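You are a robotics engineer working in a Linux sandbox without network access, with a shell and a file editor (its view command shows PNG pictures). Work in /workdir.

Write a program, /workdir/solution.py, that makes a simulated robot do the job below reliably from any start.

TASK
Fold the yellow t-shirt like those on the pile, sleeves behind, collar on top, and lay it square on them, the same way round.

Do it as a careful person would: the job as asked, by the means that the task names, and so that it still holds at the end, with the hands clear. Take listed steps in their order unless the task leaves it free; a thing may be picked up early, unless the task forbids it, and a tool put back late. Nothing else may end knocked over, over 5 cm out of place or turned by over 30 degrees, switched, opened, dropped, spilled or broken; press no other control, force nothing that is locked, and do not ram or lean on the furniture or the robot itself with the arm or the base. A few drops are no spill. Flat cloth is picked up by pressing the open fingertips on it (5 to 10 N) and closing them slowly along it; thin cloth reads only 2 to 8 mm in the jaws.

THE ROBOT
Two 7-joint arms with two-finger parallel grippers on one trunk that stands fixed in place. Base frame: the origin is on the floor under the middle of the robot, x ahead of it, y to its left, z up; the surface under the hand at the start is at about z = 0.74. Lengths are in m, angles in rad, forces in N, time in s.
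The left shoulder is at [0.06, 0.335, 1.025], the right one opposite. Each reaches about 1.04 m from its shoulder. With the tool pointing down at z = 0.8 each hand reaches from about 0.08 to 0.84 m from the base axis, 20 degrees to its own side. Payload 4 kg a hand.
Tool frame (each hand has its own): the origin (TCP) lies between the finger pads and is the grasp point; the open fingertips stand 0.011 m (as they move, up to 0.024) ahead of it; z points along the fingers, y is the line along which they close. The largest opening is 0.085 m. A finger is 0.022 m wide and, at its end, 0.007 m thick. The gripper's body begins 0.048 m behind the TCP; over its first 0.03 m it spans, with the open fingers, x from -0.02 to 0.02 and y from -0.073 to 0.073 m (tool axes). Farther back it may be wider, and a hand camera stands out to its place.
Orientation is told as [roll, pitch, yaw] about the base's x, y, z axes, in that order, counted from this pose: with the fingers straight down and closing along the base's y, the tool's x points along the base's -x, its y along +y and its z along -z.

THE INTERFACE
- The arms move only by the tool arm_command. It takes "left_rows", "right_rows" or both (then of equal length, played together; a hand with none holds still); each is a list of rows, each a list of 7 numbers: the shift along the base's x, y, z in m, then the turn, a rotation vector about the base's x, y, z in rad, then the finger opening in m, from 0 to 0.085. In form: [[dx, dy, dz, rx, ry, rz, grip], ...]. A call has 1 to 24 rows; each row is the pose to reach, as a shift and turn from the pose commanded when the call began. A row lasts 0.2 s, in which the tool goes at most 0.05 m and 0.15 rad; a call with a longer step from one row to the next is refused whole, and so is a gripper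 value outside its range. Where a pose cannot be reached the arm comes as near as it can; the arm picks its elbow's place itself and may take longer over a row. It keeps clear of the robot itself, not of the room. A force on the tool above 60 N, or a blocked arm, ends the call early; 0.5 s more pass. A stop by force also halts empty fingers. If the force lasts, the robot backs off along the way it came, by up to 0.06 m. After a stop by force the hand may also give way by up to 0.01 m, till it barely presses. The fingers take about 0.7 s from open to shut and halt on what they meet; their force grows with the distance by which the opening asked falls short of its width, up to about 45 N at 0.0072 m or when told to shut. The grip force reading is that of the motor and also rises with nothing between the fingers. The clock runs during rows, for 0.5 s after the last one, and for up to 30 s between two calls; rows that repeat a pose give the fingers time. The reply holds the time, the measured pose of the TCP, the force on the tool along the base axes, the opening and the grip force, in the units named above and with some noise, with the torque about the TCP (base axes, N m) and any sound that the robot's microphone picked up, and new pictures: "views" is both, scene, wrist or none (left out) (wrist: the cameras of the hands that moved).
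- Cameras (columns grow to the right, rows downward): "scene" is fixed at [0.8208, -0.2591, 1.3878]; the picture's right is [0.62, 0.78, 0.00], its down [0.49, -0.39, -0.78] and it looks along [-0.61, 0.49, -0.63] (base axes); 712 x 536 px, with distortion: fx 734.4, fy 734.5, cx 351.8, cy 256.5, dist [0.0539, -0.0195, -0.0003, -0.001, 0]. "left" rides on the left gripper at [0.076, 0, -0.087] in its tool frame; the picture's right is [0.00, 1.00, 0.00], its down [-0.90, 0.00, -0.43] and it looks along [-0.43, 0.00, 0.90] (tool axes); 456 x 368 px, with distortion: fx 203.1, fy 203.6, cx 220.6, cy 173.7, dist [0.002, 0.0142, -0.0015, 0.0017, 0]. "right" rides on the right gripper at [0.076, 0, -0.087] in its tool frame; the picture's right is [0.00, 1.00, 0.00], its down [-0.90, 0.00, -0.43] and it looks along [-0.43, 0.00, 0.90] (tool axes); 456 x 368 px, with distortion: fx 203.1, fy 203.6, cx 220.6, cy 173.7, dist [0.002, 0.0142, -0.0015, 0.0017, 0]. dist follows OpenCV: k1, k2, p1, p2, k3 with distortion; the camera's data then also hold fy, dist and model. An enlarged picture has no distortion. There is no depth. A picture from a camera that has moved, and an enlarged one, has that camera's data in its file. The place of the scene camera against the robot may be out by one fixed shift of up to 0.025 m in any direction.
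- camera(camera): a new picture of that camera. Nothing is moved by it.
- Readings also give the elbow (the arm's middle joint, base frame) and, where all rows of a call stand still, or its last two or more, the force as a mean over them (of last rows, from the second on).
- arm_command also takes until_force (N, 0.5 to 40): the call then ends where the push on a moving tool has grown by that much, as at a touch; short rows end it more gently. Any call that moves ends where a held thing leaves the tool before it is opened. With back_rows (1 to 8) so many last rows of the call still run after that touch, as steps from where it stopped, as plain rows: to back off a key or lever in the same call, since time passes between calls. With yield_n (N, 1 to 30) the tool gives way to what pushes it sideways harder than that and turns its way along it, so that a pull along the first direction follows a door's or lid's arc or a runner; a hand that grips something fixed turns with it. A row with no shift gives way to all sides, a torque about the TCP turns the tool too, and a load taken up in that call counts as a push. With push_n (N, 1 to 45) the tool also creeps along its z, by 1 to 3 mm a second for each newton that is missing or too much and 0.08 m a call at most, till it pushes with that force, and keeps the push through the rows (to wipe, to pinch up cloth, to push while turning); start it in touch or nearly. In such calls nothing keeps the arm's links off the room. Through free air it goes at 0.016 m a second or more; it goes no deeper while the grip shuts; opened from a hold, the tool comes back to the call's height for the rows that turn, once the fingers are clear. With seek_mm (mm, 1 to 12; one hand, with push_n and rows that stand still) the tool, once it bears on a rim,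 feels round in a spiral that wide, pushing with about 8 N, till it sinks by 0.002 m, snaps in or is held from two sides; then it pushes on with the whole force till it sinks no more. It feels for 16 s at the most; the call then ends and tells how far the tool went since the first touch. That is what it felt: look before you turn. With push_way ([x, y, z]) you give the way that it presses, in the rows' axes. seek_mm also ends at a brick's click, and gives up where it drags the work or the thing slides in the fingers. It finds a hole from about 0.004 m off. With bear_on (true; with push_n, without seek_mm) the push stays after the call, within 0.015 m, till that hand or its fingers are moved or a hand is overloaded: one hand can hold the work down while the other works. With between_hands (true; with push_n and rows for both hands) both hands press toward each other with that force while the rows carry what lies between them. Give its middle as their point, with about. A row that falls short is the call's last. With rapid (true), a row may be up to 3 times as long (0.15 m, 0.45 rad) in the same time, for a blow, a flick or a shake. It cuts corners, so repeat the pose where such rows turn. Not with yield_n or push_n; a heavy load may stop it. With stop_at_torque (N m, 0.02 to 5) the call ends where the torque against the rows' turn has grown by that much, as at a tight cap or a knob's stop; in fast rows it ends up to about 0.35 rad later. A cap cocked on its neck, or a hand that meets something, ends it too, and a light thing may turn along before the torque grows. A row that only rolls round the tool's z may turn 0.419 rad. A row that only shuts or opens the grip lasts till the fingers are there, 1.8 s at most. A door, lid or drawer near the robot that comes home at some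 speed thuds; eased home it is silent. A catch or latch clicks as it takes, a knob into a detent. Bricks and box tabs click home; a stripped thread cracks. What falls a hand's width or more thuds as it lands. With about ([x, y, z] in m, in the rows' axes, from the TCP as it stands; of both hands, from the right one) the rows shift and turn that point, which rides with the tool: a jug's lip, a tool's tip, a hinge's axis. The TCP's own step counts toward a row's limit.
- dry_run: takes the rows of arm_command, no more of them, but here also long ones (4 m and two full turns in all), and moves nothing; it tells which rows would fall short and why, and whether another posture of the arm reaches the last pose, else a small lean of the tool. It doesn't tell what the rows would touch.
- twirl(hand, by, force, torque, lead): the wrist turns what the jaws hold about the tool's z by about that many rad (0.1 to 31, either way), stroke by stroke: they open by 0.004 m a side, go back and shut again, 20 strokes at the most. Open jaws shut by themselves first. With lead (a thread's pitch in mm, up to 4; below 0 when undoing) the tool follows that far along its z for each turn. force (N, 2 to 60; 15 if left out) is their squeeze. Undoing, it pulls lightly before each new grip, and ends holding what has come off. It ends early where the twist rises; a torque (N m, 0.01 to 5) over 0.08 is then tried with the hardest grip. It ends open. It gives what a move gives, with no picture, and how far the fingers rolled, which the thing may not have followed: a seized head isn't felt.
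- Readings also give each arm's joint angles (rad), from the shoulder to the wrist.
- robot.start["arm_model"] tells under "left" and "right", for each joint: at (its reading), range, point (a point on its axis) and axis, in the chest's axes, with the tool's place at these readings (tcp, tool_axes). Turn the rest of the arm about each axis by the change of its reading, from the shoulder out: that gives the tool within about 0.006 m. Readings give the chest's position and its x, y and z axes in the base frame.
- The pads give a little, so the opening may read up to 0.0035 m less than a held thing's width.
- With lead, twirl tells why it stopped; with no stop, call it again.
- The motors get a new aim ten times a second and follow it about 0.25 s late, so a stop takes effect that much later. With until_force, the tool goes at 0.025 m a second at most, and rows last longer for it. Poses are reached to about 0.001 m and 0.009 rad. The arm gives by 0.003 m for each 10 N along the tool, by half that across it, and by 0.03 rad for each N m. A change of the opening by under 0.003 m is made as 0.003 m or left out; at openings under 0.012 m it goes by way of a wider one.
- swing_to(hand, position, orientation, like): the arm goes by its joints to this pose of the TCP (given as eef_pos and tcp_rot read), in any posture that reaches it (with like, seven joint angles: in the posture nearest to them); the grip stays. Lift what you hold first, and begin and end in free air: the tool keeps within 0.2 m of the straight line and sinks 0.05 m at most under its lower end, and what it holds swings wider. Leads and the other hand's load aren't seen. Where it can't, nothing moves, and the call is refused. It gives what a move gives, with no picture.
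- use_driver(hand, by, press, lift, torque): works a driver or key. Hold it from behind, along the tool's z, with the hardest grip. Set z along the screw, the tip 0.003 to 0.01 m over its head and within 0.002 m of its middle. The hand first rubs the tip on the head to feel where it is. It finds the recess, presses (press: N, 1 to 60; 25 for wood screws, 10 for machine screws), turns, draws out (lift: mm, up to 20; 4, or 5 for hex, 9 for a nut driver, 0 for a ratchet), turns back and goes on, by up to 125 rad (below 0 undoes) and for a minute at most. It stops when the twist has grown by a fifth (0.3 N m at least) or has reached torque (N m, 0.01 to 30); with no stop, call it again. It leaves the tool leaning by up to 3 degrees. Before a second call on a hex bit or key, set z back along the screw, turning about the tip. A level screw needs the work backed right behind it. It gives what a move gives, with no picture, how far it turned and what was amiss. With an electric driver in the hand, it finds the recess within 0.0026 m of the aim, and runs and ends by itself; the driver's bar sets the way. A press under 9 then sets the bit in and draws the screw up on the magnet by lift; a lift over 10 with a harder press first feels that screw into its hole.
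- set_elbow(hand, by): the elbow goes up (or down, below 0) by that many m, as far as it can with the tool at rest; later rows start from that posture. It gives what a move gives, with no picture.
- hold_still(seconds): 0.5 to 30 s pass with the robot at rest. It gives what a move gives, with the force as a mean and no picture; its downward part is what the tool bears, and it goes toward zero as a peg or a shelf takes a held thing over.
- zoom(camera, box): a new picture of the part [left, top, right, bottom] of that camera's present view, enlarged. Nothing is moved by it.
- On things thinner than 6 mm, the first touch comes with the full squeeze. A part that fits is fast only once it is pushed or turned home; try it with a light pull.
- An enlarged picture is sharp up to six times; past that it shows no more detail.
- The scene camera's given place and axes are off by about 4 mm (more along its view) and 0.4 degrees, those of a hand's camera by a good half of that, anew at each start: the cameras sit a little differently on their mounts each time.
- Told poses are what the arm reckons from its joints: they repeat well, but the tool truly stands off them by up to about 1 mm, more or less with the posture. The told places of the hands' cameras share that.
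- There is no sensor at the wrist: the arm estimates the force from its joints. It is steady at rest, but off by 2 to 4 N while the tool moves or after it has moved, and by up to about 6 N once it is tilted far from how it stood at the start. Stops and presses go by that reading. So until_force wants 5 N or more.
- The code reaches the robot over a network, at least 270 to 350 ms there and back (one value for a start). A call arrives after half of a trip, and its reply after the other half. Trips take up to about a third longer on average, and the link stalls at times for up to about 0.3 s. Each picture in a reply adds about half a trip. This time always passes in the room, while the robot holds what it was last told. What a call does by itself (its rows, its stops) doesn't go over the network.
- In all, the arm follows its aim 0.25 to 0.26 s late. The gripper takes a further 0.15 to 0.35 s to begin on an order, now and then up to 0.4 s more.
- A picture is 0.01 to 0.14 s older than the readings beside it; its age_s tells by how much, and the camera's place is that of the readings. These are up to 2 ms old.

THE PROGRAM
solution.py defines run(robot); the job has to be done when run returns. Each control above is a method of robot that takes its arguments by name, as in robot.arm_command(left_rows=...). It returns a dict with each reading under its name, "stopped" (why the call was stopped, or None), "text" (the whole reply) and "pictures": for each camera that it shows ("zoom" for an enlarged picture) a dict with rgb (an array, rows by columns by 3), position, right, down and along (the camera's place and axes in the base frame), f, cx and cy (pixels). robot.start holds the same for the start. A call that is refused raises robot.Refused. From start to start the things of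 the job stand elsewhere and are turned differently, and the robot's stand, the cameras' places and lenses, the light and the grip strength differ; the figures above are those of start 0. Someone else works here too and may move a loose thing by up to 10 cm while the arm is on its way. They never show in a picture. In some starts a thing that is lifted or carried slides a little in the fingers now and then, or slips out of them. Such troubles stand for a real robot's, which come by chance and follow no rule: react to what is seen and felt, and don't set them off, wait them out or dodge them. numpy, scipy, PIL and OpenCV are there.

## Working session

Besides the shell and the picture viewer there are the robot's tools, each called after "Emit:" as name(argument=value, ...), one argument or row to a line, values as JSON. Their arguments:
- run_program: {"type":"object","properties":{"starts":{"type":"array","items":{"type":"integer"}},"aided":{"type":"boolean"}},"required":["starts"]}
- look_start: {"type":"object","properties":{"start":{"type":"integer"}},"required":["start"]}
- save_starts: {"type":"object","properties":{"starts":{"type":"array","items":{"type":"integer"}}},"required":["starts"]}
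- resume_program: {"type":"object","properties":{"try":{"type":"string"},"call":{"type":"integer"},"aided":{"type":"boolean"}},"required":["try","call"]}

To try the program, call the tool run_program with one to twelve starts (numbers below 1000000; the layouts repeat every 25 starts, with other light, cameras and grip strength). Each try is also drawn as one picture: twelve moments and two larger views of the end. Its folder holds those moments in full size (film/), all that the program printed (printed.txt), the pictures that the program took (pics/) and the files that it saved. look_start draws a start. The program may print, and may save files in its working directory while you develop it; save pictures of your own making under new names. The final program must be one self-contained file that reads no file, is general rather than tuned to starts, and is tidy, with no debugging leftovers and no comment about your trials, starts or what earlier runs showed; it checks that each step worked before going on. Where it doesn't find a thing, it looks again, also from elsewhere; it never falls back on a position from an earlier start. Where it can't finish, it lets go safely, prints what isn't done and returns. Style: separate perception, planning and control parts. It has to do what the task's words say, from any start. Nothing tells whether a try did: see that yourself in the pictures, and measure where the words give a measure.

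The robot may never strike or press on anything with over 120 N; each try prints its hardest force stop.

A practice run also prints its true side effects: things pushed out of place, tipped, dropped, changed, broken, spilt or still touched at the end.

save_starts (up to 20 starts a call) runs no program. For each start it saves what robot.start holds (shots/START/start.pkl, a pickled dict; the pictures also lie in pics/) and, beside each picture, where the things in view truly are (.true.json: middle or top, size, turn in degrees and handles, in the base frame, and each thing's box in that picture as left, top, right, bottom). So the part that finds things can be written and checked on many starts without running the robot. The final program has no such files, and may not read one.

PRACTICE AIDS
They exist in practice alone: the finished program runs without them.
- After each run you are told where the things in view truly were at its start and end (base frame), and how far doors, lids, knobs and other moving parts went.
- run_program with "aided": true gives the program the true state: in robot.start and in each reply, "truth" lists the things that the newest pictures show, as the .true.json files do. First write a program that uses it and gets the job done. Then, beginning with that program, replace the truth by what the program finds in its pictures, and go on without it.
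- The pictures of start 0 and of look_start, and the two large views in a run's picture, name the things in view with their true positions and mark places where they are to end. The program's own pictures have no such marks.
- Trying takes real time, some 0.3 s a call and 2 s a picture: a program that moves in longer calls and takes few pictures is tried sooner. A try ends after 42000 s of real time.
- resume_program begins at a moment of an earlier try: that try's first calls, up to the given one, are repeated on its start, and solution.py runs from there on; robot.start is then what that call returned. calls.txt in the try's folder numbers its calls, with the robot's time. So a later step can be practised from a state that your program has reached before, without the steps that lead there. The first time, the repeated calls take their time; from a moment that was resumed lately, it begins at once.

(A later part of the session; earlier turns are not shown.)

View /workdir/tmp/a.png

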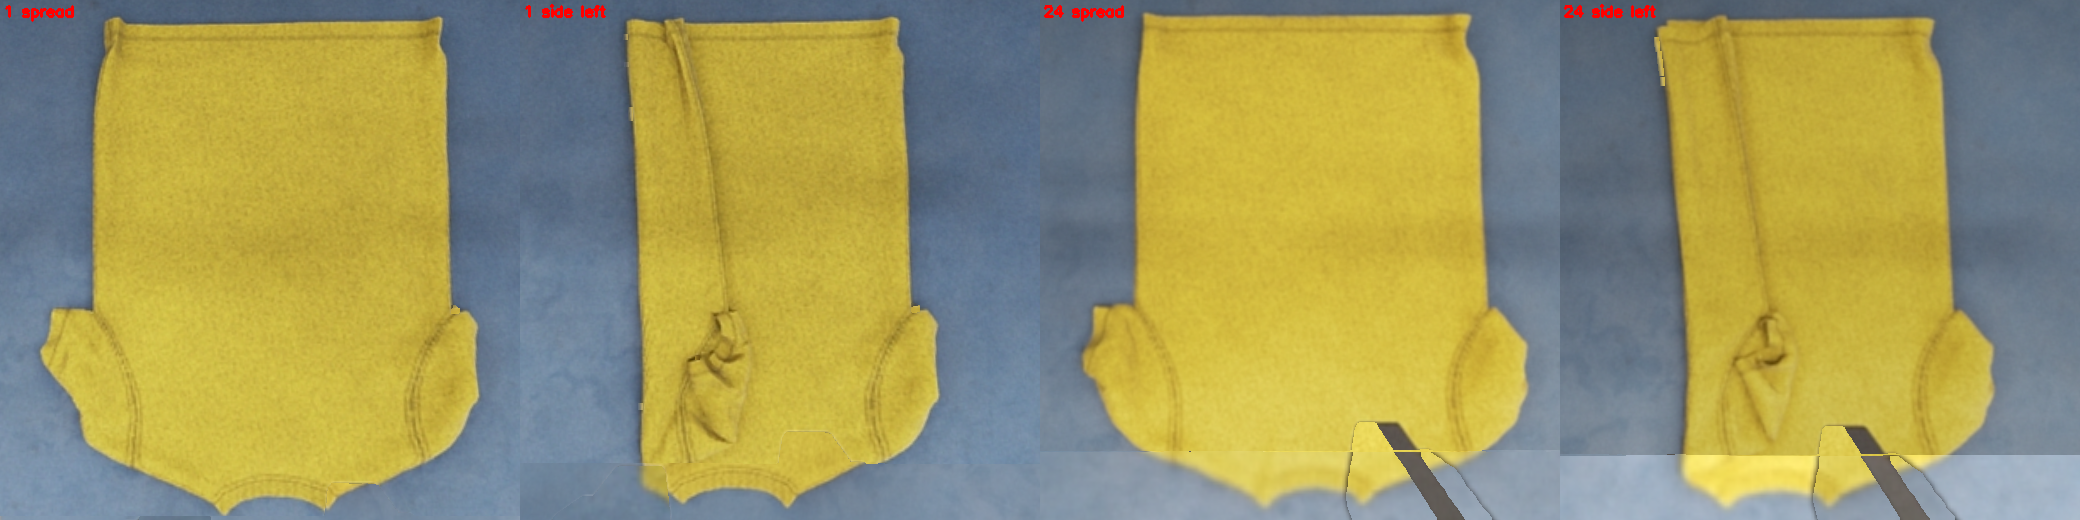

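```bash
cd /workdir; ls; ls runs; cat mk.sh; wc -l src/* dev/*; cat src/a_base.py src/b_see.py
```

```text
dev
lg.py
m.py
mk.sh
mock.py
ov.py
pics
runs
shots
solution.py
src
start0
sv.py
tmp
tools_montage.py
util.py
003_start0
004_start0
005_start0
005_start1
005_start10
005_start13
005_start14
005_start17
005_start19
005_start21
005_start23
005_start7
005_start8
005_start9
006_start0
006_start1
006_start13
006_start14
006_start16
006_start17
006_start19
006_start21
006_start23
006_start24
006_start4
006_start8
007_start1
007_start11
007_start13
007_start18
007_start2
007_start3
007_start4
007_start5
007_start6
007_start7
007_start8
007_start9
008_start1
008_start12
008_start13
008_start16
008_start18
008_start19
008_start2
008_start3
008_start5
008_start6
008_start7
008_start9
009_start0
009_start1
009_start10
009_start12
009_start13
009_start19
009_start2
009_start23
009_start24
009_start3
009_start4
009_start9
cd /workdir; f=""; for n in "$@"; do f="$f dev/$n.py"; done; cat src/a_base.py src/b_see.py src/c_plan.py src/d_arms.py $f > solution.py
   60 src/a_base.py
  156 src/b_see.py
   95 src/c_plan.py
  103 src/d_arms.py
   60 dev/base.py
   15 dev/cam.py
  169 dev/core.py
   11 dev/e1.py
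   46 dev/e2.py
  116 dev/e3.py
   60 dev/e4.py
  216 dev/e5.py
    1 dev/ids.py
   22 dev/reach.py
   39 dev/rec.py
 1169 total
"""Fold a crumpled t-shirt and lay it on the pile of folded ones."""
from collections import namedtuple

import cv2
import numpy as np
from scipy.spatial.transform import Rotation

HANDS = ('left', 'right')
SIDE = {'left': 1, 'right': -1}
SHOULDER = {hand: np.array([0.06, 0.335 * SIDE[hand], 1.025]) for hand in HANDS}
TABLE_Z = 0.74
def note(*a): pass


# ======================================================================== geometry

def unit(v):
    v = np.asarray(v, float)
    return v / max(np.linalg.norm(v), 1e-9)


def distance(a, b):
    return float(np.linalg.norm(np.asarray(a, float) - b))


def at(xy, z):
    return np.array([xy[0], xy[1], z], float)


def across(v):
    """The vector a quarter turn to the left of v."""
    return np.array([-v[1], v[0]])


def heading(v):
    return float(np.degrees(np.arctan2(v[1], v[0])))


def direction(degrees):
    return np.array([np.cos(np.radians(degrees)), np.sin(np.radians(degrees))])


def wrap(degrees):
    return (degrees + 180) % 360 - 180


class Frame:
    """A frame on the table: u runs along the axis, v to its left."""

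    def __init__(self, origin, axis):
        self.origin, self.axis = np.asarray(origin, float), unit(axis)
        self.left = across(self.axis)
        self.heading = heading(self.axis)

    def point(self, u, v):
        return self.origin + u * self.axis + v * self.left

    def local(self, points):
        return (np.asarray(points) - self.origin) @ np.array([self.axis, self.left]).T


# ======================================================================== perception

CELL = 0.002
CORNER = np.array([1.20, 0.90])
SHAPE = (550, 1050)
GRID = CORNER - np.moveaxis(np.indices(SHAPE), 0, -1) * CELL

Table = namedtuple('Table', 'front left')
Box = namedtuple('Box', 'frame length width fill')
Edge = namedtuple('Edge', 'left right inward flaw')
Spread = namedtuple('Spread', 'frame length width outline')


def project(picture, points):
    """Pixel columns and rows of base-frame points, and their downward slope in the camera."""
    d = np.asarray(points, float) - picture['position']
    depth = np.maximum(d @ picture['along'], 1e-3)
    x, y = d @ picture['right'] / depth, d @ picture['down'] / depth
    slope = y
    if 'dist' in picture:
        k1, k2, p1, p2, k3 = picture['dist']
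        r2 = np.minimum(x * x + y * y, 3.0)
        g = 1 + r2 * (k1 + r2 * (k2 + r2 * k3))
        x, y = (x * g + 2 * p1 * x * y + p2 * (r2 + 2 * x * x),
                y * g + p1 * (r2 + 2 * y * y) + 2 * p2 * x * y)
    return picture['cx'] + picture['f'] * x, picture['cy'] + picture.get('fy', picture['f']) * y, slope


def top_view(picture, z, grid=GRID):
    """A hand camera's picture laid onto the plane at height z, and where it shows that plane."""
    u, v, slope = project(picture, np.dstack([grid, np.full(grid.shape[:2], z)]))
    rgb = cv2.remap(picture['rgb'], u.astype('f4'), v.astype('f4'), cv2.INTER_LINEAR).astype('f4')
    rows, columns = picture['rgb'].shape[:2]
    inside = (u > 1) & (u < columns - 2) & (v > 1) & (v < rows - 2)
    dull = (rgb.max(-1) < 75) | (np.ptp(rgb, axis=-1) < 0.2 * rgb.max(-1))
    fingers = (slope > 0.12) & dull | (slope > 0.6)
    return rgb, inside & (cv2.dilate(fingers.astype('u1'), np.ones((7, 7))) == 0)


def is_yellow(rgb):
    return np.minimum(rgb[..., 0], rgb[..., 1]) - rgb[..., 2] > 0.25 * (rgb.max(-1) + 10)


def is_blue(rgb):
    return np.minimum(rgb[..., 2] - rgb[..., 1], (rgb[..., 2] - rgb[..., 0]) / 2) > 0.05 * (rgb.max(-1) + 10)


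def cloth_mask(pictures, z):
    """The cells at height z that are yellow in every picture that shows them."""
    yes, no = np.zeros(SHAPE, bool), np.zeros(SHAPE, bool)
    for picture in pictures:
        rgb, seen = top_view(picture, z)
        yellow = is_yellow(rgb)
        yes |= seen & yellow
        no |= seen & ~yellow
    return cv2.morphologyEx((yes & ~no).astype('u1'), cv2.MORPH_OPEN, np.ones((3, 3)))


def area(outline):
    return cv2.contourArea(outline.astype('f4'))


def centre(outline):
    m = cv2.moments(outline.astype('f4'))
    return np.array([m['m10'], m['m01']]) / m['m00']


def outlines(mask, least=0.012):
    """The outlines of the larger patches, as points on the table in anticlockwise order."""
    found = [CORNER - c[:, 0, ::-1] * CELL for c in cv2.findContours(mask, cv2.RETR_EXTERNAL, cv2.CHAIN_APPROX_NONE)[0]]
    found = [c for c in found if area(c) > least]
    return [c if cv2.contourArea(c.astype('f4'), True) > 0 else c[::-1] for c in found]


def find_table(pictures):
    top = np.zeros(SHAPE, 'u1')
    for picture in pictures:
        rgb, seen = top_view(picture, TABLE_Z)
        top |= seen & is_blue(cv2.blur(rgb, (3, 3)))
    found = outlines(cv2.morphologyEx(top, cv2.MORPH_OPEN, np.ones((9, 9))), 0.2)
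    if not found:
        return None
    x, y = max(found, key=area).T
    return Table(float(np.median(x[x < x.min() + 0.02])), float(np.median(y[y > y.max() - 0.02])))


def fit_box(outline, axis):
    """The rectangle that most of an outline follows, with its u axis the one nearest to axis."""
    best = None
    for angle in heading(axis) + np.arange(-45, 45, 1.0):
        local = Frame((0, 0), direction(angle)).local(outline)
        low, high = np.percentile(local, [9, 91], axis=0)
        gaps = np.minimum(abs(local - low), abs(local - high)).min(1)
        cost = np.minimum(gaps, 0.012).mean()
        if best is None or cost < best[0]:
            best = cost, angle, low, high
    _, angle, low, high = best
    frame = Frame(Frame((0, 0), direction(angle)).point(*(low + high) / 2), direction(angle))
    length, width = high - low
    return Box(frame, length, width, area(outline) / np.prod(np.ptp(frame.local(outline), axis=0)))


def long_axis(outline):
    m = cv2.moments(outline.astype('f4'))
    return direction(np.degrees(np.arctan2(2 * m['mu11'], m['mu20'] - m['mu02'])) / 2)


def tip(outline, way, inset):
    """A point just inside the outline where it reaches farthest in a direction."""
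    reach = outline @ way
    near = outline[reach > reach.max() - 0.005]
    side = np.median(near @ across(way))
    return way * (reach.max() - inset) + across(way) * side


def straight_edges(outline, facing=0):
    """Edges as wide as a hem with a corner at each end that face about that way, the best first."""
    edges = {}
    count = len(outline)
    for angle in facing + np.arange(-48, 49, 4):
        out = direction(angle)
        first, last = (int(np.argmax(outline @ (out + side * 0.6 * across(out)))) for side in (-1, 1))
        right, left = outline[first], outline[last]
        width = distance(left, right)
        if (first, last) in edges or not 0.22 < width < 0.41:
            continue
        frame = Frame((left + right) / 2, -across(left - right))
        local = frame.local(outline)
        along = local[np.arange(first, first + (last - first) % count + 1) % count]
        sides = [local[np.arange(start + 15 * step, start + 45 * step, step) % count] for start, step in ((first, -1), (last, 1))]
        flaw = (2 * np.abs(along[:, 0]).mean() + sum(np.abs(abs(s[:, 1]) - width / 2).mean() for s in sides) / 2
                + 0.25 * max(abs(width - 0.345) - 0.02, 0))
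        edges[first, last] = Edge(left, right, -frame.axis, flaw)
    return sorted(edges.values(), key=lambda edge: edge.flaw)


def measure_spread(outline, hem):
    """Axis and size of a shirt that lies out from its hem; the frame's origin is the collar's top."""
    frame = Frame((hem.left + hem.right) / 2, -hem.inward)
    for _ in range(2):
        u, v = frame.local(outline).T
        lines = []
        for side in (1, -1):
            on_side = (u < -0.03) & (u > -0.24) & (v * side > 0.08)
            if on_side.sum() < 20:
                return None
            lines.append(np.polyfit(u[on_side], v[on_side], 1))
        slope, offset = np.mean(lines, axis=0)
        width = float(np.polyval(lines[0] - lines[1], -0.13))
        frame = Frame(frame.point(0, offset), frame.axis + slope * frame.left)
    u, v = frame.local(outline).T
    middle = abs(v) < 0.08
    top, bottom = np.percentile(u[middle & (u < -0.1)], 10), np.median(u[middle & (u > -0.1)])
    return Spread(Frame(frame.point(top, 0), frame.axis), bottom - top, width, outline)
```

```bash
cd /workdir; cat src/c_plan.py src/d_arms.py
```

```text
# ======================================================================== planning
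# A pose is [x, y, z, turn, tilt, opening]: the fingers point down, tilted by tilt degrees toward
# the heading turn, on whose side the camera is. They close level, across that heading.

UPPER_ARM, FOREARM, HAND = 0.421, 0.314, 0.31
FINGERTIP = 0.02
REACH = 1.055


def tool_axes(turn, tilt):
    return Rotation.from_euler('ZY', [turn, -tilt], degrees=True).as_matrix() @ np.diag([1.0, -1.0, -1.0])


def pointing(turn, tilt):
    return at(direction(turn) * np.sin(np.radians(tilt)), -np.cos(np.radians(tilt)))


def bearing(hand, point):
    return heading(np.asarray(point[:2]) - SHOULDER[hand][:2])


def strain(hand, point, turn, tilt):
    """Above 1 where the arm would be too stretched, too folded or its wrist too bent."""
    z = pointing(turn, tilt)
    wrist = point - HAND * z - SHOULDER[hand]
    d = np.linalg.norm(wrist)
    if not 0.27 < d < 0.70:
        return 1 + max(d - 0.70, 0.27 - d) * 10
    a = (UPPER_ARM ** 2 - FOREARM ** 2 + d * d) / (2 * d)
    elbow = wrist / d * a + unit([0, 0, 1] - wrist * wrist[2] / d ** 2) * np.sqrt(UPPER_ARM ** 2 - a * a)
    return max(np.degrees(np.arccos(np.clip(unit(wrist - elbow) @ z, -1, 1))) / 108, d / 0.70)


def easy_angles(hand, point, turn, tilt, most=90):
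    """The turn and tilt nearest to those wished in which the hand reaches a point."""
    towards = bearing(hand, point)
    turn = towards + np.clip(wrap(turn - towards), -115, 115)
    options = []
    for share in np.linspace(0, 1, 9):
        t = turn + share * (towards - turn)
        for k in np.arange(min(tilt, 0), most + 1, 3):
            over = max(strain(hand, point - FINGERTIP * pointing(t, k), t, k) - 1, 0)
            options.append((1000 * over + abs(t - turn) + abs(k - tilt), t, k))
    return min(options)[1:]


def holding(hand, xy, z, turn, tilt=0, opening=0.0):
    """The pose that has the fingertips at a point."""
    point = at(xy, z)
    turn, tilt = easy_angles(hand, point, turn, tilt)
    return np.array([*point - FINGERTIP * pointing(turn, tilt), turn, tilt, opening])


def pinching(hand, xy, z, turn, tilt=0, opening=0.04):
    """The pose in which the open fingertips press on cloth that lies on a surface at height z."""
    turn, tilt = easy_angles(hand, at(xy, z), turn, tilt, 54)
    ahead = 0.024 - 0.93 * (0.0572 - np.sqrt(0.0572 ** 2 - (opening / 2 - 0.005) ** 2))
    sin, cos = np.sin(np.radians(tilt)), np.cos(np.radians(tilt))
    back = ahead * sin - 0.011 * cos * np.clip(tilt / 15, -1, 1)
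    return np.array([*np.asarray(xy) - direction(turn) * back, z + 0.002 + ahead * cos + 0.011 * abs(sin), turn, tilt, opening])


def viewing(hand, xy, z=1.22, tilt=12, turn=0):
    return holding(hand, xy, z, turn, tilt, 0.085)


def fingertips(pose):
    return pose[:3] + FINGERTIP * pointing(*pose[3:5])


def shifted(pose, shift, opening=None):
    return np.array([*pose[:3] + shift, *pose[3:5], pose[5] if opening is None else opening])


def abreast(middle, half, z, tilt=0):
    """Poses for both hands, side by side about a point."""
    points = {hand: np.add(middle, [0, SIDE[hand] * half]) for hand in HANDS}
    return {hand: holding(hand, xy, z, 0.6 * bearing(hand, xy), tilt) for hand, xy in points.items()}


def arc(grips, ends, height, end_z):
    """Waypoints that carry pinched cloth over to its new places in a fold."""
    ways = []
    for share, rise in ((0.08, 0.45), (0.28, 0.9), (0.5, 1.0), (0.72, 0.85), (0.92, 0.3), (1.0, 0.0)):
        way = {}
        for hand, grip in grips.items():
            start = fingertips(grip)
            end = ends[hand]
            turn, tilt = grip[3:5] + share * (end[3:5] - grip[3:5])
            xy = start[:2] + share * (fingertips(end)[:2] - start[:2])
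            way[hand] = holding(hand, xy, start[2] + share * (end_z - start[2]) + rise * height[hand], turn, tilt)
        ways.append(way)
    return ways


# ======================================================================== control

class Arms:
    TOLD = np.diag([-1.0, 1.0, -1.0])

    def __init__(self, robot):
        self.robot = robot
        self.state = robot.start
        self.opening = {hand: 0.085 for hand in HANDS}

    def axes(self, hand):
        return Rotation.from_euler('xyz', self.state[hand + '_tcp_rot']).as_matrix() @ self.TOLD

    def pose(self, hand):
        position = self.state[hand + '_eef_pos']
        x, y, z = self.axes(hand).T
        towards = bearing(hand, position)
        turn = towards + wrap(heading(y) + 90 - towards)
        return np.array([*position, turn, np.degrees(np.arctan2(z[:2] @ direction(turn), -z[2])), self.opening[hand]])

    def holds(self, hand):
        return self.state[hand + '_opening'] > 0.0012

    def tension(self):
        line = unit(self.pose('right')[:3] - self.pose('left')[:3])
        return float(np.subtract(self.state['left_wrist_force'], self.state['right_wrist_force']) @ line / 2)

    def swing(self, hand, pose):
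        """Go to a pose by the joints, into a posture with the elbow up and the wrist unwound."""
        angles = Rotation.from_matrix(tool_axes(*pose[3:5]) @ self.TOLD).as_euler('xyz')
        like = [-np.radians(bearing(hand, pose)), 0.4, 0.0, 1.1, 0.0, 1.6, 0.0]
        try:
            self.state = self.robot.swing_to(hand=hand, position=pose[:3].tolist(), orientation=angles.tolist(),
                                             like=[float(a) for a in like])
        except self.robot.Refused:
            return False
        return distance(self.pose(hand)[:3], pose[:3]) < 0.02

    def track(self, ways, step):
        """Poses row by row through waypoints, which name hands and may set 'rows' or 'step'."""
        now = {hand: self.pose(hand) for hand in HANDS if any(hand in way for way in ways)}
        track = {hand: [] for hand in now}
        for way in ways:
            goal = {hand: way.get(hand, pose) for hand, pose in now.items()}
            changes = [goal[hand] - now[hand] for hand in now]
            count = int(np.ceil(max(way.get('rows', 1), *(np.linalg.norm(d[:3]) / way.get('step', step) for d in changes),
                                    *(np.hypot(d[3], d[4]) / 7.5 for d in changes))))
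            for hand in now:
                track[hand] += [now[hand] + (goal[hand] - now[hand]) * k / count for k in range(1, count + 1)]
            now = goal
        return track

    def rows(self, hand, poses):
        origin, axes = self.pose(hand)[:3], self.axes(hand)
        return [[*(pose[:3] - origin).tolist(), *Rotation.from_matrix(tool_axes(*pose[3:5]) @ axes.T).as_rotvec().tolist(),
                 float(np.clip(pose[5], 0, 0.085))] for pose in poses]

    def move(self, *ways, step=0.047, **options):
        """Follow waypoints; False if the arms were stopped or fell short."""
        while True:
            track = self.track(ways, step)
            part = {hand: poses[:24] for hand, poses in track.items()}
            self.state = self.robot.arm_command(**{hand + '_rows': self.rows(hand, poses) for hand, poses in part.items()}, **options)
            for hand, poses in part.items():
                self.opening[hand] = poses[-1][5]
            if self.state['stopped'] or any(distance(self.pose(hand)[:3], poses[-1][:3]) > 0.02 for hand, poses in part.items()):
                return False
            ways = [dict(zip(track, poses)) for poses in list(zip(*track.values()))[24:]]
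            if not ways:
                return True

    def photo(self, hand):
        return self.robot.camera(camera=hand)['pictures'][hand]

    def pinch(self, grips):
        """From above the grips, press the fingertips on the cloth and shut them; True if all hold cloth."""
        before = {hand: self.state[hand + '_wrist_force'][2] for hand in grips}
        self.move({hand: shifted(pose, [0, 0, 0.02]) for hand, pose in grips.items()}, {**grips, 'rows': 2})
        for _ in range(2):
            press = {hand: self.state[hand + '_wrist_force'][2] - before[hand] for hand in grips}
            note('press', press)
            if all(2 < force < 20 for force in press.values()):
                break
            self.move({hand: shifted(self.pose(hand), [0, 0, np.clip((force - 10) / 2500, -0.004, 0.004) - force / 3300])
                       for hand, force in press.items()})
        self.move({hand: shifted(self.pose(hand), 0, 0.0) for hand in grips})
        return all(self.holds(hand) for hand in grips)

    def let_go(self, hands, onward=(0, 0)):
        """Open the fingers, draw them on a little so that the cloth drops flat, and lift them."""
        poses = {hand: self.pose(hand) for hand in hands}
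        self.move(*({**{hand: shifted(pose, at(np.multiply(onward, share), rise), 0.035) for hand, pose in poses.items()}, 'rows': rows}
                    for share, rise, rows in ((0, 0.001, 1), (0, 0.003, 4), (1, 0.03, 1))),
                  {hand: holding(hand, fingertips(pose)[:2] + onward, fingertips(pose)[2] + 0.11, *pose[3:5], 0.035) for hand, pose in poses.items()})

    def pull_taut(self, middle, z, most):
        """Draw the hands apart until the cloth between them is taut; gives half their distance then."""
        self.move(abreast(middle, most, z, 15), until_force=5)
        half = distance(*(fingertips(self.pose(hand)) for hand in HANDS)) / 2
        note('taut', half, self.tension())
        return half - max(self.tension() - 1.5, 0) / 600
```

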